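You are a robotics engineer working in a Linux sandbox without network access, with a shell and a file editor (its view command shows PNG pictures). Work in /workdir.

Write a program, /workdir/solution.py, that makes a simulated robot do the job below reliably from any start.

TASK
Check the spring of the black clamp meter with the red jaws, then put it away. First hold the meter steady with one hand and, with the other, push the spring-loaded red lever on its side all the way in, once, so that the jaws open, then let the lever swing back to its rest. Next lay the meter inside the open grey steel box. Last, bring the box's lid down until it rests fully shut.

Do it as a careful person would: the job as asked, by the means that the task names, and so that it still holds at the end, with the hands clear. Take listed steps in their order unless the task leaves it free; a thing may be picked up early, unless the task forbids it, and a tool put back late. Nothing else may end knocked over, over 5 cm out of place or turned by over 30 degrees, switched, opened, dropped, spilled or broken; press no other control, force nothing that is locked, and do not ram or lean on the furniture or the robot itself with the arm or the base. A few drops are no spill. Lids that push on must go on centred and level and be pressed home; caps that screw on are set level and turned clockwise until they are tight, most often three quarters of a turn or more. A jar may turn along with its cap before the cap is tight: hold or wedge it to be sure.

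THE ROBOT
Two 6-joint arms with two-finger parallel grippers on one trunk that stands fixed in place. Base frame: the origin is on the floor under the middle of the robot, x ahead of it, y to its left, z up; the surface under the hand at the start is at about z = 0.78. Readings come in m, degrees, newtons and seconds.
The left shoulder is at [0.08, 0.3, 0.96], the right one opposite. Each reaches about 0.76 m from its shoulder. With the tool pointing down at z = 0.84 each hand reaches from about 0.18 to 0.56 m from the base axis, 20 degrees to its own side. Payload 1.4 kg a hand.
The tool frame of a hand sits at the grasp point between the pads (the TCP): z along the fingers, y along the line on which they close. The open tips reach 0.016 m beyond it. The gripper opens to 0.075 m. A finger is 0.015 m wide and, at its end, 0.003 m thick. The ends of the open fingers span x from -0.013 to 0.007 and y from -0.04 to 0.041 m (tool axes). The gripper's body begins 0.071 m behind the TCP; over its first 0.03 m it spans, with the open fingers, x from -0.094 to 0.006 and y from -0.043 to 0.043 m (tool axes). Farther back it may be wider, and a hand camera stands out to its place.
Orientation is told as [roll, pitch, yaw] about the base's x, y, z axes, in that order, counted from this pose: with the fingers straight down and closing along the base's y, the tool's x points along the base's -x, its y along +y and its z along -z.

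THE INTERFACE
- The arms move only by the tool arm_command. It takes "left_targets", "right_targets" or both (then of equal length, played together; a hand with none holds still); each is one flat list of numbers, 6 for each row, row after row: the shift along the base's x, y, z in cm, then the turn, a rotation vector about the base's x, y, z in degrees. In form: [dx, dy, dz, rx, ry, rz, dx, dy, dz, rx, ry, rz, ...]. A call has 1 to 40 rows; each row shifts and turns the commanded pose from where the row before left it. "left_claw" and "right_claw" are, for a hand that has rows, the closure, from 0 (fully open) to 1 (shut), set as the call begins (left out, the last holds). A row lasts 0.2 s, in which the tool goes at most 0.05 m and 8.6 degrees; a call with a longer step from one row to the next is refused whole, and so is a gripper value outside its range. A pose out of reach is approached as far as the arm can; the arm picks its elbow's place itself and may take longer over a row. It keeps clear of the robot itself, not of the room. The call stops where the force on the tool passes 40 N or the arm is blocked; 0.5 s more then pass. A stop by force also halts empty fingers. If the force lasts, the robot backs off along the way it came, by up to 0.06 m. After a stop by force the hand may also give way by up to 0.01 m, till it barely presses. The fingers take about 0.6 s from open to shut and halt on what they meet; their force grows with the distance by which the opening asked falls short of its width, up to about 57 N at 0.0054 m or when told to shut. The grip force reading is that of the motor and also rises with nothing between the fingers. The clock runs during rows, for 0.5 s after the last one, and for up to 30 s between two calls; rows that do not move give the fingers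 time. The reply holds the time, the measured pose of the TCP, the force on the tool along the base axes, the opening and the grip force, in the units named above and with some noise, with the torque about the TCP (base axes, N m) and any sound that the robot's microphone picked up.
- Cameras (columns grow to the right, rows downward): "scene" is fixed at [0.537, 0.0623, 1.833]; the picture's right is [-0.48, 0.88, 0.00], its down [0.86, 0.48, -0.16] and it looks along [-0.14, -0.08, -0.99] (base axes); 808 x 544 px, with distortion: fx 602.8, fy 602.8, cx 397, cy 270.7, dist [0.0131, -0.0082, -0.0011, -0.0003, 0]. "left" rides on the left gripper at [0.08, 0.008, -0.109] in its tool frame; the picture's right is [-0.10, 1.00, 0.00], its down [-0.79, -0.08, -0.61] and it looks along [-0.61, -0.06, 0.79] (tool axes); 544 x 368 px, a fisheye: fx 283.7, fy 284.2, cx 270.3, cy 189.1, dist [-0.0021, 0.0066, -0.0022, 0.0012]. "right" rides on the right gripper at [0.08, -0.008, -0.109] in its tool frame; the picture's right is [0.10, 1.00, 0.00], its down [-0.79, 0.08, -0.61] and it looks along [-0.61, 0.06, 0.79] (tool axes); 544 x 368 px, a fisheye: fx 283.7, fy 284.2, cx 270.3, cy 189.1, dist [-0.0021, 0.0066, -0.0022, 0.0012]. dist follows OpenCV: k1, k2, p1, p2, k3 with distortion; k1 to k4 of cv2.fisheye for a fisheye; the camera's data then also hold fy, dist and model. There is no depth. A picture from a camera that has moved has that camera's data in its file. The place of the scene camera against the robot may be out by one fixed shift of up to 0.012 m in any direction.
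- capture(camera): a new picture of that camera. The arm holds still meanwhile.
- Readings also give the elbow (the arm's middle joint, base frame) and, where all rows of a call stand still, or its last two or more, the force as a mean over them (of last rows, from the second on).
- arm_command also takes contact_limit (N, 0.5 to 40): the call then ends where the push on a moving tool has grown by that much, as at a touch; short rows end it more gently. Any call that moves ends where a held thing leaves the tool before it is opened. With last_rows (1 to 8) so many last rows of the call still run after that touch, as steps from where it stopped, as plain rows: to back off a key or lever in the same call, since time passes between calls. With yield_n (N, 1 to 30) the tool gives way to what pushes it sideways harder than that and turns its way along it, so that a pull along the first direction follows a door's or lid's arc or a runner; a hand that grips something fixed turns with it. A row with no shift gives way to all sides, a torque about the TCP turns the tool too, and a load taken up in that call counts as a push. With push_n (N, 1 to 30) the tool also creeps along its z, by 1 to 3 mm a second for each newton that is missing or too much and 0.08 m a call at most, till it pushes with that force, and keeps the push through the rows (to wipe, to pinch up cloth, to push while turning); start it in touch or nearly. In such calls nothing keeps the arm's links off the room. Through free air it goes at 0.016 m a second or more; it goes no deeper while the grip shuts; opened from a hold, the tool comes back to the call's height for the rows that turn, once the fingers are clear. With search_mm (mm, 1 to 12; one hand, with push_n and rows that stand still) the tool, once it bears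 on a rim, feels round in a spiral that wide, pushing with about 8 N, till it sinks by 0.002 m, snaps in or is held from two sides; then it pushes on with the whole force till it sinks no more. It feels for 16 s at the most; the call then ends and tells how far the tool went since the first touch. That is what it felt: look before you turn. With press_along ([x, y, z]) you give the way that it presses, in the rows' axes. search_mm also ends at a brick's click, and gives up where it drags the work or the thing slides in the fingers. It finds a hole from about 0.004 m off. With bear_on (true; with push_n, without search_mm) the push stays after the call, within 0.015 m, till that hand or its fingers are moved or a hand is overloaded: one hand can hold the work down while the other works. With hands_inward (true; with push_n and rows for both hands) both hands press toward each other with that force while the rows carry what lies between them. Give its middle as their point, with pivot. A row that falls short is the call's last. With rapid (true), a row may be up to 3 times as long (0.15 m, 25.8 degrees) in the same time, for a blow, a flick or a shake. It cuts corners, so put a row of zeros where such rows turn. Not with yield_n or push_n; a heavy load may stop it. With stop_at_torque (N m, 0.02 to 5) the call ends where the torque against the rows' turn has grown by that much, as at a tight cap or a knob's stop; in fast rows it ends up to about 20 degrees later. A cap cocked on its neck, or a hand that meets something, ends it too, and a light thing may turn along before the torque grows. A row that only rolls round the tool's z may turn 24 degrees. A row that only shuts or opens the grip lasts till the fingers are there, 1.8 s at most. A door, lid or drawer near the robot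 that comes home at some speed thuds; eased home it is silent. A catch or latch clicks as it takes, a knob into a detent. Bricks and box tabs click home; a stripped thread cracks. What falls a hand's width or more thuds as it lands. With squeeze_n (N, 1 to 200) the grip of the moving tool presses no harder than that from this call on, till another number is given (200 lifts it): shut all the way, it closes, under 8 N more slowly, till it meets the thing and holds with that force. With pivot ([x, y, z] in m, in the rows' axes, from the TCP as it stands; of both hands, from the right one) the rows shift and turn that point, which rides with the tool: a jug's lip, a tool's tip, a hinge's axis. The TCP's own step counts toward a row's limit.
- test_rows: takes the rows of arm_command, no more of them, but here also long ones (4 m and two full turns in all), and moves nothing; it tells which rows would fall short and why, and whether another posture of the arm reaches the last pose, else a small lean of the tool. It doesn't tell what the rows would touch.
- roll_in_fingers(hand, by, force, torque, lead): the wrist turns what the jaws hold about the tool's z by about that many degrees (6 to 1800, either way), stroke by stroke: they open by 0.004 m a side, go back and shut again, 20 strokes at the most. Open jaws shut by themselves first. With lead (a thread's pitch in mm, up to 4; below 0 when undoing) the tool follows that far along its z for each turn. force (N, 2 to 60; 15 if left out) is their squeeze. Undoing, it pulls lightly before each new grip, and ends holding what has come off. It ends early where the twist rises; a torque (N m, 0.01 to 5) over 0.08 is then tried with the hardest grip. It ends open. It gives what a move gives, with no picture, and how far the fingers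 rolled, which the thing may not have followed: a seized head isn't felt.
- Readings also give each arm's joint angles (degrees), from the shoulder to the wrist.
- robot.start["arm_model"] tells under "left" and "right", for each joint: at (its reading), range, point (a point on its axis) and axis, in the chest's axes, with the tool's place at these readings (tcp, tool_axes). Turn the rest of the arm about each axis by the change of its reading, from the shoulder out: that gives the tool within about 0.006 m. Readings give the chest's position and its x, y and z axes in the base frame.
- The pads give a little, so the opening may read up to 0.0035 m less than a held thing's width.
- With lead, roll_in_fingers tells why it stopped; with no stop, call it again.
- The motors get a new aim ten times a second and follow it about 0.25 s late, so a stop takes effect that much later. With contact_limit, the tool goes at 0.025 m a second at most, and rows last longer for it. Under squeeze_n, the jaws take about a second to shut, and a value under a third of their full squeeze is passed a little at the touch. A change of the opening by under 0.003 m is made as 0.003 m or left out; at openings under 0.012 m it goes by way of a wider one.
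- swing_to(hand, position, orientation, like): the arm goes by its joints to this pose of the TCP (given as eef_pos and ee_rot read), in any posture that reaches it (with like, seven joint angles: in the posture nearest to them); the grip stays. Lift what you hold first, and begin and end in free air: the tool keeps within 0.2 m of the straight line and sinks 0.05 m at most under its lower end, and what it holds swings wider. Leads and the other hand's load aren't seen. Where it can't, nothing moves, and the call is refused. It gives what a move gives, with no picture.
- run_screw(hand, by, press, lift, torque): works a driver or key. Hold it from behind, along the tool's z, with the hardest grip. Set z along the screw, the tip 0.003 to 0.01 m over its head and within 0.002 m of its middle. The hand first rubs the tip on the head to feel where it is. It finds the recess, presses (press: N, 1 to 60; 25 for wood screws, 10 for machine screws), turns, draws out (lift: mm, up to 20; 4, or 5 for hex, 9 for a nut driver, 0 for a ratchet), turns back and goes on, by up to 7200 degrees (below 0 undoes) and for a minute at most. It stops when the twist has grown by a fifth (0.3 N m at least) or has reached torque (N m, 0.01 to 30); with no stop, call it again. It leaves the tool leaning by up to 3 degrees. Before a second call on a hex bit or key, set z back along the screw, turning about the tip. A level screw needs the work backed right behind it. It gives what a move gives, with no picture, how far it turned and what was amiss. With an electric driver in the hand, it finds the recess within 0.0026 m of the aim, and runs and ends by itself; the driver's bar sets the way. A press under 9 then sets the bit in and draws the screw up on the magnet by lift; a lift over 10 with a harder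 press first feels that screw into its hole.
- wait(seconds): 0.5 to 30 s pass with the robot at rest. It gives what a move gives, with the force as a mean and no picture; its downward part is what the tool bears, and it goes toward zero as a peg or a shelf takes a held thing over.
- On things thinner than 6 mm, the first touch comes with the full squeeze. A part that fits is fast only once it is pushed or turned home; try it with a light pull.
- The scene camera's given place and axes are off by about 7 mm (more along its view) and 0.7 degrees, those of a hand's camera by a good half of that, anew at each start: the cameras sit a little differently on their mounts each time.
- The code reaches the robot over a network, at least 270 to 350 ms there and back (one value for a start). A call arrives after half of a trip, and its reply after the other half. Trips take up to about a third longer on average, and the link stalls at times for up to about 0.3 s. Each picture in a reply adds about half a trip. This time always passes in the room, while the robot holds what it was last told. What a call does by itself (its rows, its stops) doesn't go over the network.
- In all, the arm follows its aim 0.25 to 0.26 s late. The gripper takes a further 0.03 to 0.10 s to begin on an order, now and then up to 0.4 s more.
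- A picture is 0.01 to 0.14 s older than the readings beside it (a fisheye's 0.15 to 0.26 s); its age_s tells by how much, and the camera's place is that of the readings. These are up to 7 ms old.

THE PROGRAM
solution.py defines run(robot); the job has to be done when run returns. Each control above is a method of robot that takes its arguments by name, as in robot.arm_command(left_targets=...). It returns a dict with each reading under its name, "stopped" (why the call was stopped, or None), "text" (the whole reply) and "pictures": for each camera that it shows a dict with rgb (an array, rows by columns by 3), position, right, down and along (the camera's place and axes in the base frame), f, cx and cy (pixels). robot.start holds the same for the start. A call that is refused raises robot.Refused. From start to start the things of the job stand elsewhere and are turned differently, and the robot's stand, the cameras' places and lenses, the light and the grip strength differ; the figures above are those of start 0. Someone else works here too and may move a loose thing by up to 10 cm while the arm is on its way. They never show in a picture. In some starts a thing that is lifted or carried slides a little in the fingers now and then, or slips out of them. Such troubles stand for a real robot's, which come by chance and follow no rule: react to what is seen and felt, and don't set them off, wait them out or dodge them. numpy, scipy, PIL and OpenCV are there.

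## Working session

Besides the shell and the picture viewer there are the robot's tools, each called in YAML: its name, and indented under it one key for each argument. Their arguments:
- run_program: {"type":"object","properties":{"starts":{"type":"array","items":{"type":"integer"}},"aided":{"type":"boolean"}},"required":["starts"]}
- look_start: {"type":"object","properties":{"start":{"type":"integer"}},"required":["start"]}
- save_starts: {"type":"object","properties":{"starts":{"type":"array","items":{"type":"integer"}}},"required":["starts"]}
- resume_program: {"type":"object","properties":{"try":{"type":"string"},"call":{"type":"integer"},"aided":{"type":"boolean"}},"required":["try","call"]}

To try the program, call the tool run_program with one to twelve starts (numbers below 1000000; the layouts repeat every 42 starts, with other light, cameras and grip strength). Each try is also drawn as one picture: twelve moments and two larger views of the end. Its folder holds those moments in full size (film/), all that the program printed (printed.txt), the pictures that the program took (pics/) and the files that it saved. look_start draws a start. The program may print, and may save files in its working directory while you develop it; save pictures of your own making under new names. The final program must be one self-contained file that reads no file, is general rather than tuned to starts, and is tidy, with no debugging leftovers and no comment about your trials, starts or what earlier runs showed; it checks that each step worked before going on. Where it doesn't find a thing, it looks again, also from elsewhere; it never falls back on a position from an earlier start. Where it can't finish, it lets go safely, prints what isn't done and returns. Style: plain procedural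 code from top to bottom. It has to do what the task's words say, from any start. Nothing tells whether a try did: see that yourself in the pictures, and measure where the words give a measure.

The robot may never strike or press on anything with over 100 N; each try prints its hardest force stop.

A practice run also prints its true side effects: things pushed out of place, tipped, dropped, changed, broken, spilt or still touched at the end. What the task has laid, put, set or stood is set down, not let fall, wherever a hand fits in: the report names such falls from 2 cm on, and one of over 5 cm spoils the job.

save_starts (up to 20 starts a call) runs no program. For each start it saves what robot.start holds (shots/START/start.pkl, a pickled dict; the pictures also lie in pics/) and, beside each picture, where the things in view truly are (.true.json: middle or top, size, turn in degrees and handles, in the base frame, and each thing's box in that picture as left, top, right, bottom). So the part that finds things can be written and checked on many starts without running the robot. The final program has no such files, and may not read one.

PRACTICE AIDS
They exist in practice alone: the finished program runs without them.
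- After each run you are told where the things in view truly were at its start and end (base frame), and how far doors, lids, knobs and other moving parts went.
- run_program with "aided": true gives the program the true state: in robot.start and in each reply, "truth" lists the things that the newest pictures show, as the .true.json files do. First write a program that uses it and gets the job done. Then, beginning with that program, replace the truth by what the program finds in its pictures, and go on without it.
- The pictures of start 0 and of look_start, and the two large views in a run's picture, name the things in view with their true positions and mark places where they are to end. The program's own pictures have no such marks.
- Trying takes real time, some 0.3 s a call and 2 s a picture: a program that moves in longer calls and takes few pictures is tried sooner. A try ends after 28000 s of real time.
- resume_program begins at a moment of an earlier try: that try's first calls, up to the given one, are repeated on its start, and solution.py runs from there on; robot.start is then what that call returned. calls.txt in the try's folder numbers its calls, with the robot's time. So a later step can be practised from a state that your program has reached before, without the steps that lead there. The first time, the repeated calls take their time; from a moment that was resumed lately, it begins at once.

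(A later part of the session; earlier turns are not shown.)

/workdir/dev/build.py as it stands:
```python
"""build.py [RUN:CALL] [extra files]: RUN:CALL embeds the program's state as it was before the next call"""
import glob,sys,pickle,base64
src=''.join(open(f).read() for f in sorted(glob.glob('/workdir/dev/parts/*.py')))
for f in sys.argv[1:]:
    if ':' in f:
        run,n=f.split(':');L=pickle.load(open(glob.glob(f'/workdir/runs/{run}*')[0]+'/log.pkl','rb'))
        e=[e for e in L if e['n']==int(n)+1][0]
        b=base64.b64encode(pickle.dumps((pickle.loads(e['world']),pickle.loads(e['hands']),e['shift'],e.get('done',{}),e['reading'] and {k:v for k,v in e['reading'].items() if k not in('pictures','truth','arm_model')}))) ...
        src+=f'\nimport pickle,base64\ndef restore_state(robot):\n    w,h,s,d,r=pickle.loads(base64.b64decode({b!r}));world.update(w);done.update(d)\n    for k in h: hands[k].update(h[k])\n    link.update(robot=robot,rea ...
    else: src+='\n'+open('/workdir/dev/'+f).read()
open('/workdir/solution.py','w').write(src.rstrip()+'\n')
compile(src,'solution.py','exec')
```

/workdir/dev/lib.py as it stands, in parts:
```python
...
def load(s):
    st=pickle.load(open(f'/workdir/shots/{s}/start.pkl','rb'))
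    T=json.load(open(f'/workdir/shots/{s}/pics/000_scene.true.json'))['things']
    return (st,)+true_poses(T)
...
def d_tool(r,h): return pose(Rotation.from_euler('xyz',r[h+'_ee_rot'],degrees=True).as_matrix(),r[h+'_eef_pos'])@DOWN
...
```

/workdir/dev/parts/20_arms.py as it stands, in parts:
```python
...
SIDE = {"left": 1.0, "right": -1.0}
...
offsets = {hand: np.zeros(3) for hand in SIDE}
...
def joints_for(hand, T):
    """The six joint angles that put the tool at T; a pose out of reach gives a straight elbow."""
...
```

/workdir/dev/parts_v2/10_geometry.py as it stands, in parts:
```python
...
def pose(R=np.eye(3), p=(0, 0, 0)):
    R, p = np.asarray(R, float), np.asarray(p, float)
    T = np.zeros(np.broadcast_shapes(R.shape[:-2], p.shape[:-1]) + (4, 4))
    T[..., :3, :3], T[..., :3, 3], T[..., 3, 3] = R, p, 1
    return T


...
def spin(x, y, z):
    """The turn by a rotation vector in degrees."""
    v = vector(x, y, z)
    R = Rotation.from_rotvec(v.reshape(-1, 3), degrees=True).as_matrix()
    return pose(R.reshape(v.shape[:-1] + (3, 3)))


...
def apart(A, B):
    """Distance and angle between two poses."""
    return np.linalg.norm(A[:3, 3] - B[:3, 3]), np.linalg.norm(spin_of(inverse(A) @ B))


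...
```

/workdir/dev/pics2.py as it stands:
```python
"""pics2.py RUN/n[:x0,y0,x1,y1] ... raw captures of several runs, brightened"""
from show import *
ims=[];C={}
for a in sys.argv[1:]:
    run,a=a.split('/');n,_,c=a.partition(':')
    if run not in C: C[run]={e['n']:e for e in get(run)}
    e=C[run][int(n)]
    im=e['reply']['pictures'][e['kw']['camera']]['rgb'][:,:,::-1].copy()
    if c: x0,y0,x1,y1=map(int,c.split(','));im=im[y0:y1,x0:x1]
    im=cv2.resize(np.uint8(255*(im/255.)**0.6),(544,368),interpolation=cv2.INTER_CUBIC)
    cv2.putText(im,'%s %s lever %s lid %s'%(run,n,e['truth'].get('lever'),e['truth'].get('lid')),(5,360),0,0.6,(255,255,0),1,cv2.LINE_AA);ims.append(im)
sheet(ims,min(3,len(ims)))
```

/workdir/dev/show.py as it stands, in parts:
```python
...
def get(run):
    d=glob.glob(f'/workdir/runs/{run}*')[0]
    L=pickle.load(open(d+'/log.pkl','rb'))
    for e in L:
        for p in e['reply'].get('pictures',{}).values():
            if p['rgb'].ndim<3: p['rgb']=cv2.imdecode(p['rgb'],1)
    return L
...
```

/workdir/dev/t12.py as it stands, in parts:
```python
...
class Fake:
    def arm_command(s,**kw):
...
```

run_program:
  starts: [10,0,17,31,16,28]
  aided: true

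```text
start 10: the program ran to its end; ended at 244 s after 144 calls; force stops 0; side effects: none; picture: runs/019_start10/film.png
truly, at the start (base frame, m): clamp meter middle [0.436, -0.093, 0.795], turned 135.0 degrees; clamp meter jaw lever middle [0.422, -0.042, 0.795], turned to -0.0 degrees (shut 0.0, open 24.0); cash box top [0.394, 0.249, 0.784], turned -91.0 degrees; cash box lid middle [0.524, 0.247, 0.914], turned to 105.0 degrees (shut 0.0, open 105.0); cash box middle [0.394, 0.249, 0.806], turned -91.0 degrees; bit case latch middle [0.642, -0.411, 0.825], turned to -0.0 degrees (shut 0.0, open 100.0); inner red case latch middle [0.691, 0.426, 0.864], turned to 0.0 degrees (shut 0.0, open 110.0); bit case lid middle [0.764, -0.397, 0.835], turned to -0.0 degrees (shut 0.0, open 100.0); wooden bit case middle [0.76, -0.398, 0.804], turned -83.0 degrees; grinding point middle [0.813, -0.28, 0.813], turned -84.0 degrees; grinding point middle [0.815, -0.298, 0.813], turned -83.0 degrees; grinding point middle [0.818, -0.316, 0.813], turned -83.0 degrees; grinding point middle [0.82, -0.334, 0.813], turned -83.0 degrees; grinding point middle [0.826, -0.389, 0.813], turned -83.0 degrees; grinding point middle [0.828, -0.407, 0.813], turned -83.0 degrees
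truly, at the end (base frame, m): clamp meter middle [0.397, -0.113, 0.795], turned 113.0 degrees; clamp meter jaw lever middle [0.403, -0.061, 0.795], turned to -0.0 degrees (shut 0.0, open 24.0); cash box top [0.394, 0.249, 0.784], turned -91.0 degrees; cash box lid middle [0.524, 0.247, 0.914], turned to 105.0 degrees (shut 0.0, open 105.0); cash box middle [0.394, 0.249, 0.806], turned -91.0 degrees; bit case latch middle [0.642, -0.411, 0.825], turned to -0.0 degrees (shut 0.0, open 100.0)
truly, parts that move: clamp meter jaw lever turns from 0 (shut) to 24 (open) degrees: -0 at the start, -0 to 24 on the way, -0 at the end; cash box lid turns from 0 (shut) to 105 (open) degrees: 105 at the start, 105 to 105 on the way, 105 at the end; bit case latch turns from 0 (shut) to 100 (open) degrees: -0 at the start, -0 to -0 on the way, -0 at the end; inner red case latch turns from 0 (shut) to 110 (open) degrees: 0 at the start, 0 to 0 on the way, 0 at the end; bit case lid turns from 0 (shut) to 100 (open) degrees: -0 at the start, -0 to -0 on the way, -0 at the end; carton end flap turns from -70 (shut) to 40 (open) degrees: -0.1 at the start, -0.1 to -0.1 on the way, -0.1 at the end
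{'checked': True, 'sprang back': True, 'laid': False, 'shut': True}

start 0: the program ran to its end; ended at 240 s after 146 calls; force stops 0; side effects: none; picture: runs/019_start0/film.png
truly, at the start (base frame, m): clamp meter middle [0.496, -0.248, 0.795], turned 83.0 degrees; clamp meter jaw lever middle [0.527, -0.206, 0.795], turned to -0.0 degrees (shut 0.0, open 24.0); cash box top [0.568, 0.152, 0.784], turned 89.0 degrees; cash box lid middle [0.438, 0.155, 0.914], turned to 105.0 degrees (shut 0.0, open 105.0); cash box middle [0.568, 0.152, 0.806], turned 89.0 degrees; bit case latch middle [0.692, -0.411, 0.825], turned to -0.0 degrees (shut 0.0, open 100.0); bit case lid middle [0.814, -0.397, 0.835], turned to -0.0 degrees (shut 0.0, open 100.0); wooden bit case middle [0.81, -0.398, 0.804], turned -83.0 degrees
truly, at the end (base frame, m): clamp meter middle [0.412, -0.261, 0.795], turned 151.0 degrees; clamp meter jaw lever middle [0.384, -0.216, 0.795], turned to -0.0 degrees (shut 0.0, open 24.0); cash box top [0.568, 0.152, 0.784], turned 89.0 degrees; cash box lid middle [0.438, 0.155, 0.914], turned to 105.0 degrees (shut 0.0, open 105.0)
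truly, parts that move: clamp meter jaw lever turns from 0 (shut) to 24 (open) degrees: -0 at the start, -0 to 24 on the way, -0 at the end; cash box lid turns from 0 (shut) to 105 (open) degrees: 105 at the start, 105 to 105 on the way, 105 at the end; bit case latch turns from 0 (shut) to 100 (open) degrees: -0 at the start, -0 to -0 on the way, -0 at the end; bit case lid turns from 0 (shut) to 100 (open) degrees: -0 at the start, -0 to -0 on the way, -0 at the end
Setback: the meter is not where it was
{'checked': True, 'sprang back': True, 'laid': False, 'shut': True}

start 17: the program ran to its end; ended at 264 s after 148 calls; force stops 0; side effects: none; picture: runs/019_start17/film.png
truly, at the start (base frame, m): clamp meter middle [0.541, -0.233, 0.795], turned -170.0 degrees; clamp meter jaw lever middle [0.491, -0.215, 0.795], turned to -0.0 degrees (shut 0.0, open 24.0); cash box top [0.576, 0.144, 0.784], turned 30.0 degrees; cash box lid middle [0.511, 0.257, 0.914], turned to 105.0 degrees (shut 0.0, open 105.0); cash box middle [0.576, 0.144, 0.806], turned 30.0 degrees; bit case latch middle [0.792, -0.461, 0.825], turned to -0.0 degrees (shut 0.0, open 100.0)
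truly, at the end (base frame, m): clamp meter middle [0.535, -0.102, 0.795], turned -62.0 degrees; clamp meter jaw lever middle [0.533, -0.155, 0.795], turned to -0.0 degrees (shut 0.0, open 24.0); cash box top [0.576, 0.144, 0.784], turned 30.0 degrees; cash box lid middle [0.511, 0.257, 0.914], turned to 105.0 degrees (shut 0.0, open 105.0)
truly, parts that move: clamp meter jaw lever turns from 0 (shut) to 24 (open) degrees: -0 at the start, -0 to 21.6 on the way, -0 at the end; cash box lid turns from 0 (shut) to 105 (open) degrees: 105 at the start, 105 to 105 on the way, 105 at the end; bit case latch turns from 0 (shut) to 100 (open) degrees: -0 at the start, -0 to -0 on the way, -0 at the end; bit case lid turns from 0 (shut) to 100 (open) degrees: -0 at the start, -0 to -0 on the way, -0 at the end
Setback: the meter is not where it was
Note: the left hand was stopped (stopped in row 3 (left hand): the force on the tool changed by as much as was asked; the commanded pose now lies on the row's line, as far along as the tool got)
{'checked': False, 'sprang back': False, 'laid': False, 'shut': True}

start 31: the program ran to its end; ended at 202 s after 121 calls; force stops 0; side effects: none; picture: runs/019_start31/film.png
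truly, at the start (base frame, m): clamp meter middle [0.516, -0.164, 0.795], turned -51.0 degrees; clamp meter jaw lever middle [0.524, -0.217, 0.795], turned to -0.0 degrees (shut 0.0, open 24.0); cash box top [0.564, 0.174, 0.784], turned -114.0 degrees; cash box lid middle [0.683, 0.12, 0.914], turned to 105.0 degrees (shut 0.0, open 105.0); cash box middle [0.564, 0.174, 0.806], turned -114.0 degrees; bit case latch middle [0.792, -0.361, 0.825], turned to -0.0 degrees (shut 0.0, open 100.0)
truly, at the end (base frame, m): clamp meter middle [0.493, -0.182, 0.795], turned 167.0 degrees; clamp meter jaw lever middle [0.455, -0.145, 0.795], turned to -0.0 degrees (shut 0.0, open 24.0); cash box top [0.564, 0.174, 0.784], turned -114.0 degrees; cash box lid middle [0.683, 0.12, 0.914], turned to 105.0 degrees (shut 0.0, open 105.0)
truly, parts that move: clamp meter jaw lever turns from 0 (shut) to 24 (open) degrees: -0 at the start, -0 to 24 on the way, -0 at the end; cash box lid turns from 0 (shut) to 105 (open) degrees: 105 at the start, 105 to 105 on the way, 105 at the end; bit case latch turns from 0 (shut) to 100 (open) degrees: -0 at the start, -0 to -0 on the way, -0 at the end; bit case lid turns from 0 (shut) to 100 (open) degrees: -0 at the start, -0 to -0 on the way, -0 at the end
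Note: the right hand was stopped (stopped in row 2 (right hand): the force on the tool changed by as much as was asked; the commanded pose now lies on the row's line, as far along as the tool got)
{'checked': False, 'sprang back': False, 'laid': False, 'shut': True}

start 16: the program ran to its end; ended at 285 s after 163 calls; force stops 0; side effects: none; picture: runs/019_start16/film.png
truly, at the start (base frame, m): clamp meter middle [0.542, -0.07, 0.795], turned 39.0 degrees; clamp meter jaw lever middle [0.595, -0.062, 0.795], turned to -0.0 degrees (shut 0.0, open 24.0); cash box top [0.48, 0.177, 0.784], turned 95.0 degrees; cash box lid middle [0.35, 0.166, 0.914], turned to 105.0 degrees (shut 0.0, open 105.0); cash box middle [0.48, 0.177, 0.806], turned 95.0 degrees; inner red case latch middle [0.791, 0.426, 0.864], turned to 0.0 degrees (shut 0.0, open 110.0)
truly, at the end (base frame, m): clamp meter middle [0.506, -0.057, 0.795], turned 16.0 degrees; clamp meter jaw lever middle [0.557, -0.07, 0.795], turned to -0.0 degrees (shut 0.0, open 24.0); cash box top [0.48, 0.177, 0.784], turned 95.0 degrees; cash box lid middle [0.35, 0.166, 0.914], turned to 105.0 degrees (shut 0.0, open 105.0)
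truly, parts that move: clamp meter jaw lever turns from 0 (shut) to 24 (open) degrees: -0 at the start, -0 to 24 on the way, -0 at the end; cash box lid turns from 0 (shut) to 105 (open) degrees: 105 at the start, 105 to 105 on the way, 105 at the end; inner red case latch turns from 0 (shut) to 110 (open) degrees: 0 at the start, 0 to 0 on the way, 0 at the end; bit case lid turns from 0 (shut) to 100 (open) degrees: -0 at the start, -0 to -0 on the way, -0 at the end; bit case latch turns from 0 (shut) to 100 (open) degrees: -0 at the start, -0 to -0 on the way, -0 at the end
{'checked': True, 'sprang back': True, 'laid': False, 'shut': True}

start 28: the program ran to its end; ended at 217 s after 128 calls; force stops 0; side effects: none; picture: runs/019_start28/film.png
truly, at the start (base frame, m): clamp meter middle [0.531, -0.108, 0.795], turned -11.0 degrees; clamp meter jaw lever middle [0.571, -0.142, 0.795], turned to -0.0 degrees (shut 0.0, open 24.0); cash box top [0.615, 0.133, 0.784], turned 109.0 degrees; cash box lid middle [0.492, 0.09, 0.914], turned to 105.0 degrees (shut 0.0, open 105.0); cash box middle [0.615, 0.133, 0.806], turned 109.0 degrees; bit case latch middle [0.742, -0.411, 0.825], turned to -0.0 degrees (shut 0.0, open 100.0); inner red case latch middle [0.791, 0.426, 0.864], turned to 0.0 degrees (shut 0.0, open 110.0)
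truly, at the end (base frame, m): clamp meter middle [0.456, -0.289, 0.795], turned 166.0 degrees; clamp meter jaw lever middle [0.418, -0.252, 0.795], turned to -0.0 degrees (shut 0.0, open 24.0); cash box top [0.615, 0.133, 0.784], turned 109.0 degrees; cash box lid middle [0.492, 0.09, 0.914], turned to 105.0 degrees (shut 0.0, open 105.0)
truly, parts that move: clamp meter jaw lever turns from 0 (shut) to 24 (open) degrees: -0 at the start, -0 to 22.8 on the way, -0 at the end; cash box lid turns from 0 (shut) to 105 (open) degrees: 105 at the start, 105 to 105 on the way, 105 at the end; bit case latch turns from 0 (shut) to 100 (open) degrees: -0 at the start, -0 to -0 on the way, -0 at the end; inner red case latch turns from 0 (shut) to 110 (open) degrees: 0 at the start, 0 to 0 on the way, 0 at the end; bit case lid turns from 0 (shut) to 100 (open) degrees: -0 at the start, -0 to -0 on the way, -0 at the end
{'checked': False, 'sprang back': False, 'laid': False, 'shut': True}
```

```bash
cd /workdir/runs; for d in 019_*; do echo $d; grep -h "^== check\|^PUSH\|angle\|!!" $d/trace.txt | grep -v "next_move" | sed 's/  */ /g; s/PUSH //; s/tilt 0 //' | awk '!/^lever -0.0/' | head -32; done
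```

```text
019_start0
 !! spot the meter is not where it was
== check right g[9] p[39] 9.8 from (414 -254 795 y150)
touch [ 2.6 1.3 0.9 0.8 0.5 0.3 -0.2]
give 6.3
lever 0.0 f 1.5 err [ 4 -9 -2 0 0 0] F [-7 4 -2] meter [0 0 0 0] hF [ 5 2 -17]
lever 0.9 f 2.1 err [ 3 -8 -2 0 0 0] F [5 0 1] meter [0 0 0 0] hF [ 4 2 -18]
lever 1.2 f 4.1 err [ 4 -7 0 0 0 0] F [7 0 1] meter [0 0 0 0] hF [ 4 1 -18]
lever 2.3 f 4.5 err [ 4 -6 -1 0 0 0] F [-7 6 0] meter [0 0 0 0] hF [ 4 1 -17]
lever 3.6 f 5.1 err [ 4 -5 -1 0 -1 0] F [-7 7 0] meter [0 0 0 0] hF [ -2 -3 -16]
lever 5.2 f 5.6 err [ 3 -4 -1 0 0 0] F [-1 4 0] meter [0 0 0 0] hF [ 2 -2 -16]
lever 10.1 f 6.0 err [ 1 -2 -1 0 0 0] F [-2 6 0] meter [0 0 0 0] hF [ 3 -3 -18]
lever 12.8 f 6.3 err [0 0 0 0 0 0] F [-8 9 0] meter [1 0 0 0] hF [ 3 -2 -18]
lever 15.7 f 6.7 err [0 2 0 0 0 0] F [ 0 6 -1] meter [1 0 0 1] hF [ 1 -4 -18]
lever 17.8 f 7.2 err [-1 3 -1 0 0 0] F [-13 11 1] meter [1 0 0 1] hF [ 0 -4 -18]
lever 18.5 f 7.7 err [-1 4 0 0 0 0] F [-8 9 2] meter [1 0 0 1] hF [ 0 -4 -17]
lever 21.9 f 8.2 err [-2 6 0 0 0 0] F [ 3 6 -1] meter [1 0 0 1] hF [ -1 -5 -17]
lever 22.5 f 8.7 err [-1 7 0 0 0 0] F [-5 9 1] meter [1 0 0 1] hF [ 0 -5 -18]
lever 24.0 f 9.2 err [-3 8 4 0 0 0] F [-4 10 1] meter [1 0 0 1] hF [ 4 -3 -17]
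lever 23.6 f 9.8 err [-4 9 3 0 1 0] F [ 4 7 -1] meter [1 0 0 1] hF [ -1 -7 -18]
lever 23.5 f 10.4 err [ 0 10 -1 0 0 0] F [-8 13 -1] meter [1 0 0 1] hF [ -4 -8 -16]
lever 23.8 f 11.3 err [ 0 10 -1 0 0 0] F [-10 14 -1] meter [0 1 0 1] hF [ -3 -9 -16]
lever 23.7 f 12.0 err [ 0 10 0 0 0 0] F [10 6 1] meter [1 2 0 1] hF [ -5 -10 -15]
 angle 22.6 pusher at [ 1.3 -32. 6.4]
 angle 0.2 pusher at [ 11.9 -67.9 3. ]
019_start10
== check right g[9] p[35] 4.7 from (350 -74 795 y105)
 !! spot the meter is not where it was
 !! the meter is not where it was
== check right g[9] p[35] 5.4 from (384 -110 795 y111)
touch [1.9 1.1 1.9 1.5 0.9 0.5 0. ]
give 6.0
lever 0.6 f 3.5 err [ 3 -8 0 0 0 0] F [5 6 0] meter [0 0 0 0] hF [ -1 -1 -19]
lever 0.7 f 4.2 err [ 3 -8 0 0 0 0] F [5 6 1] meter [0 1 0 0] hF [ 0 -3 -19]
lever 1.5 f 4.7 err [ 3 -7 0 0 0 0] F [-2 2 1] meter [0 1 0 1] hF [ 1 0 -18]
lever 3.3 f 5.2 err [ 2 -6 0 0 0 0] F [-3 3 2] meter [0 1 0 1] hF [ 0 -2 -19]
lever 5.3 f 5.8 err [ 1 -4 0 0 0 0] F [-1 4 2] meter [0 1 0 1] hF [ 0 -4 -18]
lever 8.6 f 6.2 err [ 0 -2 1 0 0 0] F [5 8 2] meter [0 1 0 1] hF [ 0 -4 -18]
lever 11.5 f 6.6 err [-1 0 1 0 0 0] F [1 6 1] meter [0 1 0 1] hF [ 0 -7 -18]
lever 14.3 f 7.1 err [-2 1 1 0 0 0] F [4 8 3] meter [0 1 0 1] hF [ 1 -3 -18]
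lever 17.5 f 7.4 err [-3 4 1 0 0 0] F [6 9 3] meter [0 1 0 1] hF [ 0 -3 -17]
lever 18.0 f 7.8 err [-2 5 1 -1 0 0] F [0 6 2] meter [1 2 0 1] hF [ 0 -7 -18]
lever 20.4 f 8.5 err [-2 6 1 0 0 0] F [3 6 2] meter [1 2 0 1] hF [ -1 -9 -18]
lever 21.6 f 9.1 err [-3 7 1 0 1 0] F [4 7 2] meter [1 2 0 1] hF [ 0 -6 -18]
lever 24.0 f 9.5 err [-3 9 1 0 1 0] F [6 9 2] meter [1 2 0 1] hF [ 1 -4 -18]
lever 24.0 f 10.2 err [-3 10 1 0 1 0] F [ 6 10 2] meter [1 2 0 1] hF [ 0 -8 -17]
lever 24.0 f 10.8 err [-1 11 1 0 0 0] F [-3 5 2] meter [2 2 0 2] hF [ 0 -7 -17]
lever 24.0 f 11.6 err [-1 12 1 0 0 0] F [2 8 2] meter [2 3 0 2] hF [ 0 -8 -17]
lever 24.0 f 12.3 err [-2 12 1 0 0 0] F [ 5 11 1] meter [2 3 0 2] hF [ -1 -11 -16]
 angle 22.9 pusher at [ -1.6 -28.9 6.7]
 angle 0.5 pusher at [ 11.3 -70.3 0.4]
019_start16
== check left g[13] p[33] 8.4 from (502 -43 795 y16)
touch [ 2.9 1.2 1.4 1.1 0.6 0.1 -0.1]
give 4.8
lever 2.8 f 4.3 err [ 3 -4 0 0 0 0] F [-5 5 -3] meter [0 0 0 0] hF [ 1 -2 -21]
lever 6.5 f 4.7 err [ 2 -2 0 0 0 0] F [0 5 0] meter [0 0 0 0] hF [ 2 -6 -19]
lever 8.6 f 5.2 err [ 1 -1 0 0 0 0] F [-10 5 1] meter [0 0 0 0] hF [ 0 -3 -19]
lever 14.2 f 5.7 err [0 2 0 0 0 0] F [-8 6 0] meter [0 0 0 0] hF [ 1 -6 -20]
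lever 19.2 f 5.7 err [-2 6 0 0 0 0] F [10 5 0] meter [0 0 0 0] hF [ 0 -5 -20]
lever 21.7 f 6.3 err [-3 8 -1 0 1 0] F [ 7 6 -2] meter [0 0 0 0] hF [ 0 -4 -19]
lever 24.0 f 7.0 err [-3 10 0 0 0 0] F [-3 7 -1] meter [0 0 0 0] hF [ 0 -7 -19]
lever 24.0 f 7.8 err [-2 10 -1 0 1 0] F [13 8 -1] meter [0 1 0 0] hF [ 1 -8 -18]
lever 24.0 f 8.6 err [-2 10 0 0 0 0] F [-4 8 -3] meter [0 1 0 0] hF [ 1 -7 -19]
lever 24.0 f 9.5 err [-2 10 0 0 0 0] F [ 2 8 -3] meter [0 1 0 0] hF [ 0 -2 -19]
lever 24.0 f 10.2 err [-2 11 0 0 0 0] F [ 8 9 -1] meter [0 1 0 0] hF [ 2 -10 -18]
lever 24.0 f 11.0 err [-1 12 -1 0 0 0] F [ 2 10 -3] meter [0 1 0 0] hF [ -1 -1 -19]
lever 24.0 f 11.8 err [ 0 12 0 0 0 0] F [ 4 11 -3] meter [1 2 0 1] hF [ 1 -11 -18]
lever 24.0 f 12.6 err [ 0 13 0 0 0 0] F [-5 10 -2] meter [1 2 0 1] hF [ 0 -9 -18]
 angle 22.8 pusher at [ -4.8 -28.4 7.6]
 angle 0.0 pusher at [ 2.1 -69.7 2.5]
019_start17
 !! spot the meter is not where it was
== check left g[15] p[90] 18.5 from (523 -91 795 y-63)
touch [3. 1.4 1.2 1.5 1.2 0.4 0.3]
give 5.0
lever 0.0 f 4.1 err [ 5 -9 -1 0 0 0] F [1 8 1] meter [0 0 0 0] hF [ 1 1 -20]
lever 0.4 f 5.7 err [ 5 -8 0 0 0 0] F [0 4 2] meter [0 1 0 0] hF [ 0 -2 -21]
lever 1.2 f 6.6 err [ 4 -8 0 0 0 0] F [-1 5 2] meter [0 1 0 0] hF [ 4 0 -21]
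lever 4.5 f 7.1 err [ 3 -6 0 0 0 0] F [2 9 2] meter [0 1 0 0] hF [ 2 -3 -22]
lever 11.1 f 6.9 err [ 1 -3 0 0 1 0] F [ 2 10 0] meter [0 1 0 0] hF [ 5 -1 -21]
lever 15.6 f 6.9 err [ 0 -1 0 0 1 0] F [1 8 0] meter [0 1 0 0] hF [ 4 -2 -20]
lever 19.3 f 8.0 err [-1 1 0 0 0 0] F [1 9 1] meter [0 1 0 0] hF [ 4 -2 -20]
lever 20.2 f 8.6 err [-1 2 0 0 0 0] F [ 1 12 0] meter [0 1 0 0] hF [ -1 -4 -21]
lever 21.2 f 9.7 err [-1 2 0 0 0 0] F [ 1 13 2] meter [1 2 0 0] hF [ 4 -4 -21]
lever 21.6 f 10.7 err [-1 3 0 0 0 0] F [0 8 0] meter [1 2 0 0] hF [ -1 -6 -22]
 !! the left hand was stopped (stopped in row 2 (left hand): the arm was blocked; the commanded pose is now the measured one)
019_start28
== check right g[7] p[27] 14.6 from (446 -276 795 y166)
touch [ 2.6 0.4 -0.1 -0.5 -0.5 -1. -1.3]
give 5.8
lever 1.5 f 2.1 err [ 5 -8 -2 0 0 0] F [ 7 -3 1] meter [0 0 0 1] hF [ 1 -1 -19]
lever 0.2 f 2.7 err [ 6 -8 -2 0 0 0] F [-6 8 0] meter [0 0 0 1] hF [ -1 0 -20]
lever 1.8 f 3.7 err [ 5 -7 -2 0 0 0] F [-5 6 0] meter [0 0 0 1] hF [ -1 -2 -19]
lever 4.9 f 4.2 err [ 4 -5 -2 0 0 0] F [-3 5 -1] meter [0 1 0 1] hF [ -1 -2 -18]
lever 7.9 f 4.5 err [ 3 -4 -2 0 0 0] F [-8 10 0] meter [0 1 0 1] hF [ 3 -3 -19]
lever 11.4 f 5.0 err [ 1 -2 -2 0 0 0] F [-5 8 -1] meter [0 1 0 1] hF [ -2 -3 -19]
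lever 15.3 f 5.2 err [ 0 0 -1 0 0 0] F [1 4 0] meter [0 1 0 1] hF [ 3 -3 -19]
lever 16.6 f 6.0 err [ 0 1 -1 0 0 0] F [1 5 1] meter [0 1 0 1] hF [ 0 -5 -19]
lever 19.6 f 6.7 err [-1 3 -1 0 0 0] F [-3 7 1] meter [0 1 0 1] hF [ -5 -4 -18]
lever 22.7 f 7.2 err [-1 4 -1 0 0 0] F [-7 12 0] meter [0 1 0 1] hF [ -4 -6 -18]
lever 22.8 f 7.7 err [-1 5 -1 0 0 0] F [-14 17 0] meter [0 1 0 1] hF [ -4 -6 -18]
 !! the left hand was stopped (stopped in row 4 (left hand): the arm was blocked; the commanded pose is now the measured one)
019_start31
== check right g[5] p[27] 19.1 from (497 -195 795 y167)
touch [ 0.4 -0.3 -1.8 -1.8 -2.1 -2.2 -2.3]
give 5.7
lever 0.2 f 3.1 err [ 6 -9 -1 0 0 0] F [-6 5 -2] meter [0 0 0 0] hF [ -3 -2 -19]
lever 1.7 f 3.8 err [ 5 -9 -1 0 0 0] F [-8 7 -1] meter [0 0 0 0] hF [ -3 -2 -19]
lever 5.7 f 4.1 err [ 4 -7 0 0 0 0] F [5 1 0] meter [0 0 0 0] hF [ -2 -2 -18]
lever 4.3 f 4.6 err [ 4 -6 -1 0 0 0] F [-8 8 -1] meter [-1 1 0 1] hF [ 0 -3 -19]
lever 6.9 f 5.5 err [ 3 -5 -1 0 0 0] F [-13 11 -2] meter [-1 1 0 1] hF [ 0 -3 -18]
lever 7.7 f 6.1 err [ 2 -4 -1 0 0 0] F [-6 8 0] meter [-1 1 0 1] hF [ -1 -5 -19]
lever 10.0 f 6.7 err [ 2 -3 0 0 0 0] F [-6 9 0] meter [-1 1 0 1] hF [ -1 -5 -19]
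lever 16.8 f 6.8 err [0 0 0 0 0 0] F [-6 10 0] meter [-1 1 0 1] hF [ -2 -6 -19]
lever 17.6 f 7.2 err [0 1 0 0 0 0] F [-6 10 0] meter [-1 1 0 1] hF [ -2 -6 -19]
lever 19.6 f 8.2 err [-1 2 -1 0 0 0] F [-14 13 -2] meter [-1 1 0 1] hF [ -5 -7 -18]
lever 21.3 f 8.8 err [-2 3 0 0 0 0] F [-4 8 1] meter [-1 1 0 1] hF [ -2 -8 -18]
lever 22.2 f 9.5 err [-2 4 1 0 0 0] F [3 6 1] meter [-1 1 0 1] hF [ 1 -6 -18]
lever 24.0 f 10.1 err [-2 5 1 0 0 0] F [6 6 1] meter [-1 1 0 1] hF [ 1 -7 -19]
lever 24.0 f 11.0 err [-2 5 0 0 0 0] F [-6 11 1] meter [-1 2 0 1] hF [ -1 -8 -18]
 !! the right hand cannot reach that far
```

```bash
cd /workdir/dev; cat > t26.py <<'E'
from show import *
np.set_printoptions(precision=1,suppress=True)
for run in sys.argv[1:]:
    L=get(run)
    for i,e in enumerate(L):
        if e['name']=='arm_command' and (e['reply']['stopped'] or 'out of reach' in e['reply']['text']):
            h='left' if 'left_targets' in e['kw'] else 'right'
            print(run,e['n'],h,[l for l in e['reply']['text'].split('\n') if 'stop' in l or 'reach' in l][0][:260])
            for f in [x for x in L[max(0,i-7):i+1] if x['name']=='arm_command' and h+'_targets' in x['kw']][-3:]:
                H=pickle.loads(f['hands'])[h];offsets.update(f['shift']);rows=np.reshape(f['kw'][h+'_targets'],(-1,6))
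                q=np.delete(f['reading'][h+'_joint angles'],2)
                print('  ',f['n'],'q',q,'aim-q',joints_for(h,H['aim'])-q if H['slack'] is not None else None,'rows',len(rows),rows.sum(0),'F',f['reply'][h+'_force'],f['reply'][h+'_torque'])
E
python t26.py 019_start17 019_start28 019_start31
```

```text
019_start17 138 left stops so far: 1
   132 q [ 37.2  64.2  50.2  39.7  75.1 -24.7] aim-q [ 2.   6.7  5.7  7.  -2.   0.4] rows 1 [-0.3 -0.1 -0.  -0.1  0.5 -0.3] F [2.0, 4.1, 20.6] [0.26, 0.0, 0.16]
   135 q [ 37.2  64.4  49.8  39.9  75.1 -24.7] aim-q [ 2.3  6.5  6.1  7.  -2.4  0.4] rows 2 [-0.6 -0.3 -0.  -0.2  1.  -0.5] F [5.6, 1.8, 21.7] [0.23, 0.18, 0.18]
   138 q [ 37.3  64.3  50.1  39.9  75.  -24.6] aim-q [ 2.6  6.7  5.9  7.5 -3.1  0.4] rows 2 [-0.5 -0.2 -0.  -0.1  0.9 -0.4] F [1.8, -0.8, -0.4] [0.0, 0.16, 0.07]
019_start17 143 left stops so far: 1
   138 q [ 37.3  64.3  50.1  39.9  75.  -24.6] aim-q [ 2.6  6.7  5.9  7.5 -3.1  0.4] rows 2 [-0.5 -0.2 -0.  -0.1  0.9 -0.4] F [1.8, -0.8, -0.4] [0.0, 0.16, 0.07]
   143 q [ 36.8  64.2  49.1  39.2  75.8 -24.5] aim-q None rows 3 [-0.2  0.1 -1.2  0.4  0.5  0. ] F [-0.6, 0.2, -0.1] [0.17, 0.11, 0.01]
019_start28 119 left stops so far: 1
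   113 q [51.3 69.7 45.7 24.3 92.2 87.5] aim-q [ 1.8  0.3 -1.  -5.9 -3.5  1.2] rows 3 [-0.3 -0.4  0.1 -0.4  0.  -0.8] F [-4.1, 13.7, -0.3] [0.02, -0.06, 0.01]
   116 q [51.3 70.2 45.1 24.4 92.1 87.5] aim-q [ 2.   0.2 -1.2 -5.8 -4.   1. ] rows 4 [-0.4 -0.3  0.1 -0.1  0.4 -0.3] F [-9.4, 19.6, -0.2] [-0.08, -0.13, 0.05]
   119 q [51.4 70.4 44.5 24.8 92.2 87.6] aim-q [ 2.2  0.1 -1.3 -5.5 -4.3  1.2] rows 4 [-0.3 -0.5  0.8 -1.  -0.4 -0.5] F [-0.1, 0.4, 0.4] [0.0, -0.03, 0.01]
019_start31 111 right right hand out of reach, approached as far as the arm can: row 1 (row 1: the arm would meet the other arm; short by 0.004 m and 1.0 degrees)
   105 q [11.3 65.  45.3 59.2 94.9 20.8] aim-q [ 1.8  5.7  3.5 -1.8 -3.2  3.6] rows 1 [ 0.1  0.3  0.   0.5 -0.3 -0.1] F [0.2, -6.3, 18.3] [0.5, -0.13, 0.47]
   108 q [11.4 65.  45.3 59.2 94.9 20.8] aim-q [ 1.9  5.7  3.4 -2.1 -3.6  4. ] rows 1 [ 0.1  0.3  0.   0.4 -0.3 -0.1] F [-2.9, -7.4, 18.0] [0.59, -0.69, 0.51]
   111 q [11.4 65.3 44.7 59.5 94.9 20.8] aim-q [ 2.   5.3  4.  -2.7 -3.9  4.3] rows 1 [ 0.1  0.4  0.1  0.6 -0.4 -0.1] F [-1.7, -7.6, 17.9] [0.51, -0.51, 0.52]
019_start31 117 right stopped in row 2 (right hand): the force on the tool changed by as much as was asked; the commanded pose now lies on the row's line, as far along as the tool got
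   111 q [11.4 65.3 44.7 59.5 94.9 20.8] aim-q [ 2.   5.3  4.  -2.7 -3.9  4.3] rows 1 [ 0.1  0.4  0.1  0.6 -0.4 -0.1] F [-1.7, -7.6, 17.9] [0.51, -0.51, 0.52]
   116 q [11.6 65.3 44.7 59.5 95.3 21.8] aim-q None rows 16 [ 3.  -2.9  6.4 -3.4 -7.2  1. ] F [-6.6, -0.7, -0.9] [0.05, -0.25, 0.0]
   117 q [11.5 64.5 45.9 58.2 96.  21.7] aim-q None rows 2 [-0.2 -0.  -0.6 -0.1  0.3 -0. ] F [2.6, 0.2, -0.4] [0.01, -0.14, 0.01]
```

```bash
cd /workdir/dev; cat > t27.py <<'E'
from lib import *
np.set_printoptions(precision=1,suppress=True)
for d in sorted(glob.glob('/workdir/runs/01[6-9]*')):
    L=pickle.load(open(d+'/log.pkl','rb'));aim={h:d_tool(L[0]['reading'],h) for h in SIDE};top={}
    for h in SIDE: offsets[h]=np.zeros(3)
    for e in L:
        if e['name']!='arm_command': continue
        r=e['reply'];h='left' if 'left_targets' in e['kw'] else 'right';rows=np.reshape(e['kw'][h+'_targets'],(-1,6))
        m=re.search(r'stopped in row (\d+)',r['stopped'] or '') or re.search(r"out of reach.*?row (\d+)",r['text'])
        if m: rows=rows[:int(m[1])]
        for row in rows: aim[h]=pose((spin(*row[3:])@aim[h])[:3,:3],aim[h][:3,3]+row[:3]/100)
        T=d_tool(r,h);dist,ang=apart(aim[h],T);lag=joints_for(h,aim[h])-joints_for(h,T)
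        if r['stopped']:
            if 'blocked' in r['stopped']: print('   BLOCKED',e['n'],'%.0f mm %.1f deg'%(1000*dist,ang),lag,'row',m[1],'of',len(e['kw'][h+'_targets'])//6,'before',np.array(e['reading'][h+'_force']))
            aim[h]=T
        else:
            for k,v in (('mm',1000*dist),('deg',ang),*(('j%d'%i,abs(x)) for i,x in enumerate(lag)),('F',np.linalg.norm(r[h+'_force']))): top[k]=max(top.get(k,0),v)
    print(d[14:],{k:round(float(v),1) for k,v in top.items()})
E
python t27.py
```

```text
016_start0 {'mm': 4.3, 'deg': 0.4, 'j0': 0.2, 'j1': 0.7, 'j2': 0.6, 'j3': 0.5, 'j4': 0.3, 'j5': 0.2, 'F': 6.5}
016_start10 {'mm': 30.8, 'deg': 5.4, 'j0': 0.8, 'j1': 1.3, 'j2': 1.6, 'j3': 3.4, 'j4': 0.9, 'j5': 0.8, 'F': 11.2}
016_start3 {'mm': 37.2, 'deg': 8.2, 'j0': 0.7, 'j1': 1.0, 'j2': 1.3, 'j3': 5.5, 'j4': 0.7, 'j5': 0.6, 'F': 7.6}
017_start0 {'mm': 105.5, 'deg': 15.5, 'j0': 4.5, 'j1': 7.0, 'j2': 3.5, 'j3': 2.9, 'j4': 13.3, 'j5': 3.1, 'F': 19.0}
017_start10 {'mm': 92.1, 'deg': 13.9, 'j0': 2.6, 'j1': 7.0, 'j2': 2.9, 'j3': 3.6, 'j4': 11.2, 'j5': 3.0, 'F': 20.1}
   BLOCKED 121 123 mm 22.0 deg [  3.6  -1.5  -3.8 -12.5 -10.   -2.7] row 7 of 7 before [ 1.   9.3 -0.2]
   BLOCKED 239 127 mm 23.0 deg [  3.5  -3.1  -1.6 -14.8  -9.5  -2.4] row 7 of 7 before [-2.3 13.9 -0.8]
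   BLOCKED 463 126 mm 20.2 deg [  4.   -3.3  -2.7 -11.9  -6.   -3. ] row 7 of 7 before [-1.4 12.3 -2.7]
017_start3 {'mm': 238.8, 'deg': 35.8, 'j0': 18.4, 'j1': 28.9, 'j2': 28.4, 'j3': 10.6, 'j4': 7.4, 'j5': 14.5, 'F': 20.4}
018_start0 {'mm': 54.2, 'deg': 5.8, 'j0': 0.6, 'j1': 5.9, 'j2': 2.4, 'j3': 5.6, 'j4': 1.2, 'j5': 1.0, 'F': 21.1}
018_start10 {'mm': 80.5, 'deg': 11.0, 'j0': 2.8, 'j1': 6.4, 'j2': 2.9, 'j3': 1.6, 'j4': 9.5, 'j5': 1.8, 'F': 19.2}
018_start3 {'mm': 69.4, 'deg': 13.0, 'j0': 2.2, 'j1': 6.2, 'j2': 2.6, 'j3': 9.2, 'j4': 4.4, 'j5': 1.6, 'F': 19.1}
018_start9 {'mm': 93.6, 'deg': 14.3, 'j0': 3.7, 'j1': 6.4, 'j2': 3.3, 'j3': 4.7, 'j4': 8.6, 'j5': 2.8, 'F': 19.0}
019_start0 {'mm': 81.8, 'deg': 13.5, 'j0': 4.4, 'j1': 5.0, 'j2': 2.3, 'j3': 11.8, 'j4': 9.2, 'j5': 3.5, 'F': 20.2}
019_start10 {'mm': 77.4, 'deg': 15.3, 'j0': 3.6, 'j1': 5.2, 'j2': 2.8, 'j3': 10.8, 'j4': 6.7, 'j5': 4.6, 'F': 21.2}
019_start16 {'mm': 113.3, 'deg': 17.6, 'j0': 3.7, 'j1': 7.8, 'j2': 3.1, 'j3': 6.2, 'j4': 11.8, 'j5': 4.5, 'F': 23.2}
   BLOCKED 138 154 mm 24.5 deg [ 3.3  8.1  6.3  9.1 -5.2 -0.1] row 2 of 2 before [ 6.   2.5 21.6]
019_start17 {'mm': 138.6, 'deg': 21.7, 'j0': 2.6, 'j1': 8.0, 'j2': 15.0, 'j3': 10.8, 'j4': 11.5, 'j5': 2.6, 'F': 22.5}
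   BLOCKED 119 78 mm 13.1 deg [ 2.9 -1.4 -1.1 -8.2 -5.4  1.8] row 4 of 4 before [-4.2 13.6 -1.8]
019_start28 {'mm': 61.7, 'deg': 10.3, 'j0': 2.4, 'j1': 6.3, 'j2': 13.6, 'j3': 9.7, 'j4': 4.3, 'j5': 3.6, 'F': 21.7}
019_start31 {'mm': 81.8, 'deg': 11.7, 'j0': 3.6, 'j1': 6.4, 'j2': 5.0, 'j3': 5.2, 'j4': 7.3, 'j5': 4.9, 'F': 20.3}
```

```bash
cd /workdir/dev; sed -n '112,121p' ../runs/019_start28/calls.txt | cut -c1-260; python - <<'E'
from show import *
L={e['n']:e for e in get('019_start28')}
print(L[119]['reply']['text'][:1500])
E
python pics2.py 019_start28/117 019_start17/137 019_start31/110
```

```text
112 181.8 s arm_command
113 183.2 s arm_command
114 183.5 s capture
115 184.7 s arm_command
116 186.3 s arm_command
117 186.6 s capture
118 187.8 s arm_command
119 189.9 s arm_command
120 192.7 s arm_command
121 199.5 s arm_command
t: 189.9
left_eef_pos: [0.4508, -0.2429, 0.8099]
left_ee_rot: [-39.0, -3.9, 38.6]
left_force: [-0.1, 0.4, 0.4]
left_torque: [0.0, -0.03, 0.01]
left_finger_gap: 0.0
left_grasp_force: 44.2
left_joint angles: [51.2, 70.7, 0.0, 44.0, 26.2, 92.9, 87.4]
left_elbow: [0.229, 0.0899, 1.047]
right_eef_pos: [0.5007, -0.2898, 0.7981]
right_ee_rot: [-1.7, 0.2, -12.9]
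right_force: [1.5, -1.9, 1.0]
right_torque: [0.17, 0.15, 0.11]
right_finger_gap: 0.0597
right_grasp_force: 57.7
right_joint angles: [0.6, 57.3, 0.0, 61.3, 62.0, 91.6, 13.5]
right_elbow: [0.3019, -0.297, 1.1031]
left joints allow a turn about the tool's z of: [30.0, -30.0]
chest position: [0.0, 0.0001, 0.96]
chest axes: [[1.0, 0.0, 0.0], [0.0, 1.0, 0.0], [0.0, 0.0, 1.0]]
stops so far: 1
stopped in row 4 (left hand): the arm was blocked; the commanded pose is now the measured one
```

View /workdir/view/c1.png

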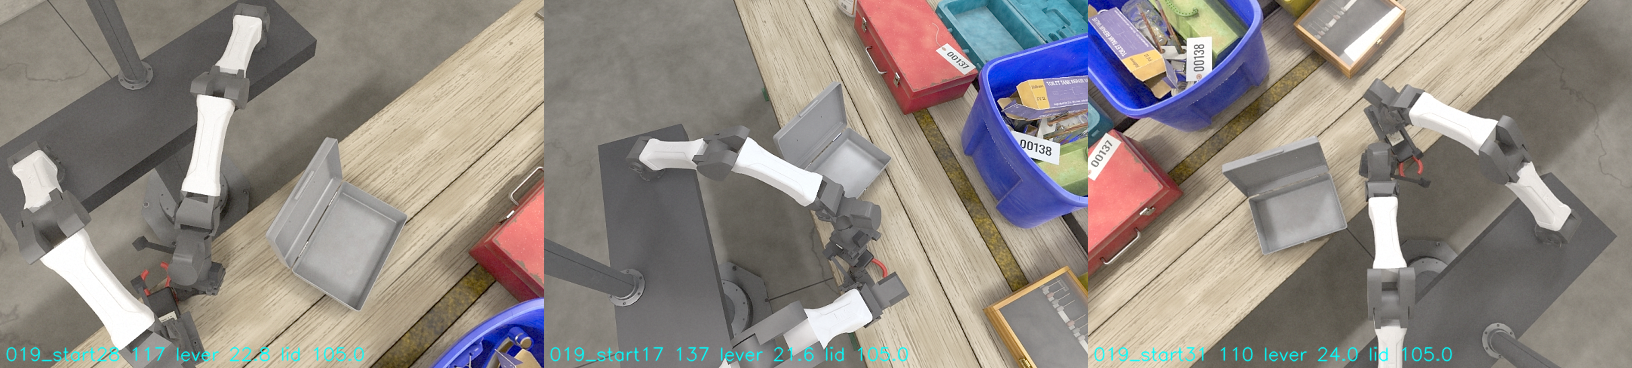

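```bash
cd /workdir/dev; cat > exp11.py <<'E'
def run(robot):
    h='left'
    def go(rows,tag):
        r=robot.arm_command(**{h+'_targets':[float(v) for v in np.ravel(rows)]})
        print(tag,r['t'],(r['stopped'] or '')[:60],np.round(1000*np.array(r[h+'_eef_pos'])),r[h+'_force'],r[h+'_torque'],r[h+'_joint angles'])
        return r['stopped']
    for k in range(2):
        if go(np.zeros((3,6)),'zero'): return
    for k in range(24):
        if go(np.array([[-0.3,-0.5,0.8,-1,-0.4,-0.5]])/4,'step%d'%k): return
E
python build.py exp11.py
```

```text
(no output)
```

resume_program:
  try: "019_start28"
  call: 118
  aided: true

```text
start 28: the program ran to its end; ended at 194 s after 5 calls; force stops 0; side effects: clamp meter is still touched; clamp meter jaw is still touched; picture: runs/020_start28/film.png
truly, at the start (base frame, m): clamp meter middle [0.531, -0.108, 0.795], turned -11.0 degrees; clamp meter jaw lever middle [0.571, -0.142, 0.795], turned to -0.0 degrees (shut 0.0, open 24.0); cash box top [0.615, 0.133, 0.784], turned 109.0 degrees; cash box lid middle [0.492, 0.09, 0.914], turned to 105.0 degrees (shut 0.0, open 105.0); cash box middle [0.615, 0.133, 0.806], turned 109.0 degrees; bit case latch middle [0.742, -0.411, 0.825], turned to -0.0 degrees (shut 0.0, open 100.0); inner red case latch middle [0.791, 0.426, 0.864], turned to 0.0 degrees (shut 0.0, open 110.0)
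truly, at the end (base frame, m): clamp meter middle [0.445, -0.282, 0.796], turned 167.0 degrees; clamp meter jaw lever middle [0.407, -0.245, 0.795], turned to 0.1 degrees (shut 0.0, open 24.0); cash box top [0.615, 0.133, 0.784], turned 109.0 degrees; cash box lid middle [0.492, 0.09, 0.914], turned to 105.0 degrees (shut 0.0, open 105.0); bit case latch middle [0.742, -0.411, 0.825], turned to -0.0 degrees (shut 0.0, open 100.0); wooden bit case middle [0.86, -0.398, 0.804], turned -83.0 degrees; bit case lid middle [0.864, -0.397, 0.835], turned to -0.0 degrees (shut 0.0, open 100.0); cash box middle [0.615, 0.133, 0.806], turned 109.0 degrees
truly, parts that move: clamp meter jaw lever turns from 0 (shut) to 24 (open) degrees: -0 at the start, -0 to 22.8 on the way, 0.1 at the end; cash box lid turns from 0 (shut) to 105 (open) degrees: 105 at the start, 105 to 105 on the way, 105 at the end; bit case latch turns from 0 (shut) to 100 (open) degrees: -0 at the start, -0 to -0 on the way, -0 at the end; inner red case latch turns from 0 (shut) to 110 (open) degrees: 0 at the start, 0 to 0 on the way, 0 at the end; bit case lid turns from 0 (shut) to 100 (open) degrees: -0 at the start, -0 to -0 on the way, -0 at the end
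zero 189.2  [ 449. -248.  814.] [-4.4, 13.3, -1.0] [-0.03, -0.06, -0.02] [51.4, 70.4, 0.0, 44.5, 24.8, 92.2, 87.6]
zero 190.6  [ 450. -248.  814.] [-4.8, 13.0, -2.2] [0.01, -0.04, -0.03] [51.4, 70.4, 0.0, 44.5, 24.8, 92.2, 87.6]
step0 191.7  [ 450. -248.  814.] [-2.9, 12.2, -0.3] [0.02, 0.0, -0.03] [51.4, 70.5, 0.0, 44.3, 24.8, 92.2, 87.6]
step1 192.7  [ 449. -249.  815.] [-3.5, 13.4, -1.8] [-0.06, -0.03, -0.06] [51.5, 70.4, 0.0, 44.4, 24.8, 92.2, 87.6]
step2 194.2 stopped in row 1 (left hand): the arm was blocked; the comma [ 451. -243.  810.] [-1.6, 1.7, 0.0] [-0.04, -0.07, 0.05] [51.2, 70.7, 0.0, 43.9, 26.3, 93.0, 87.4]
```

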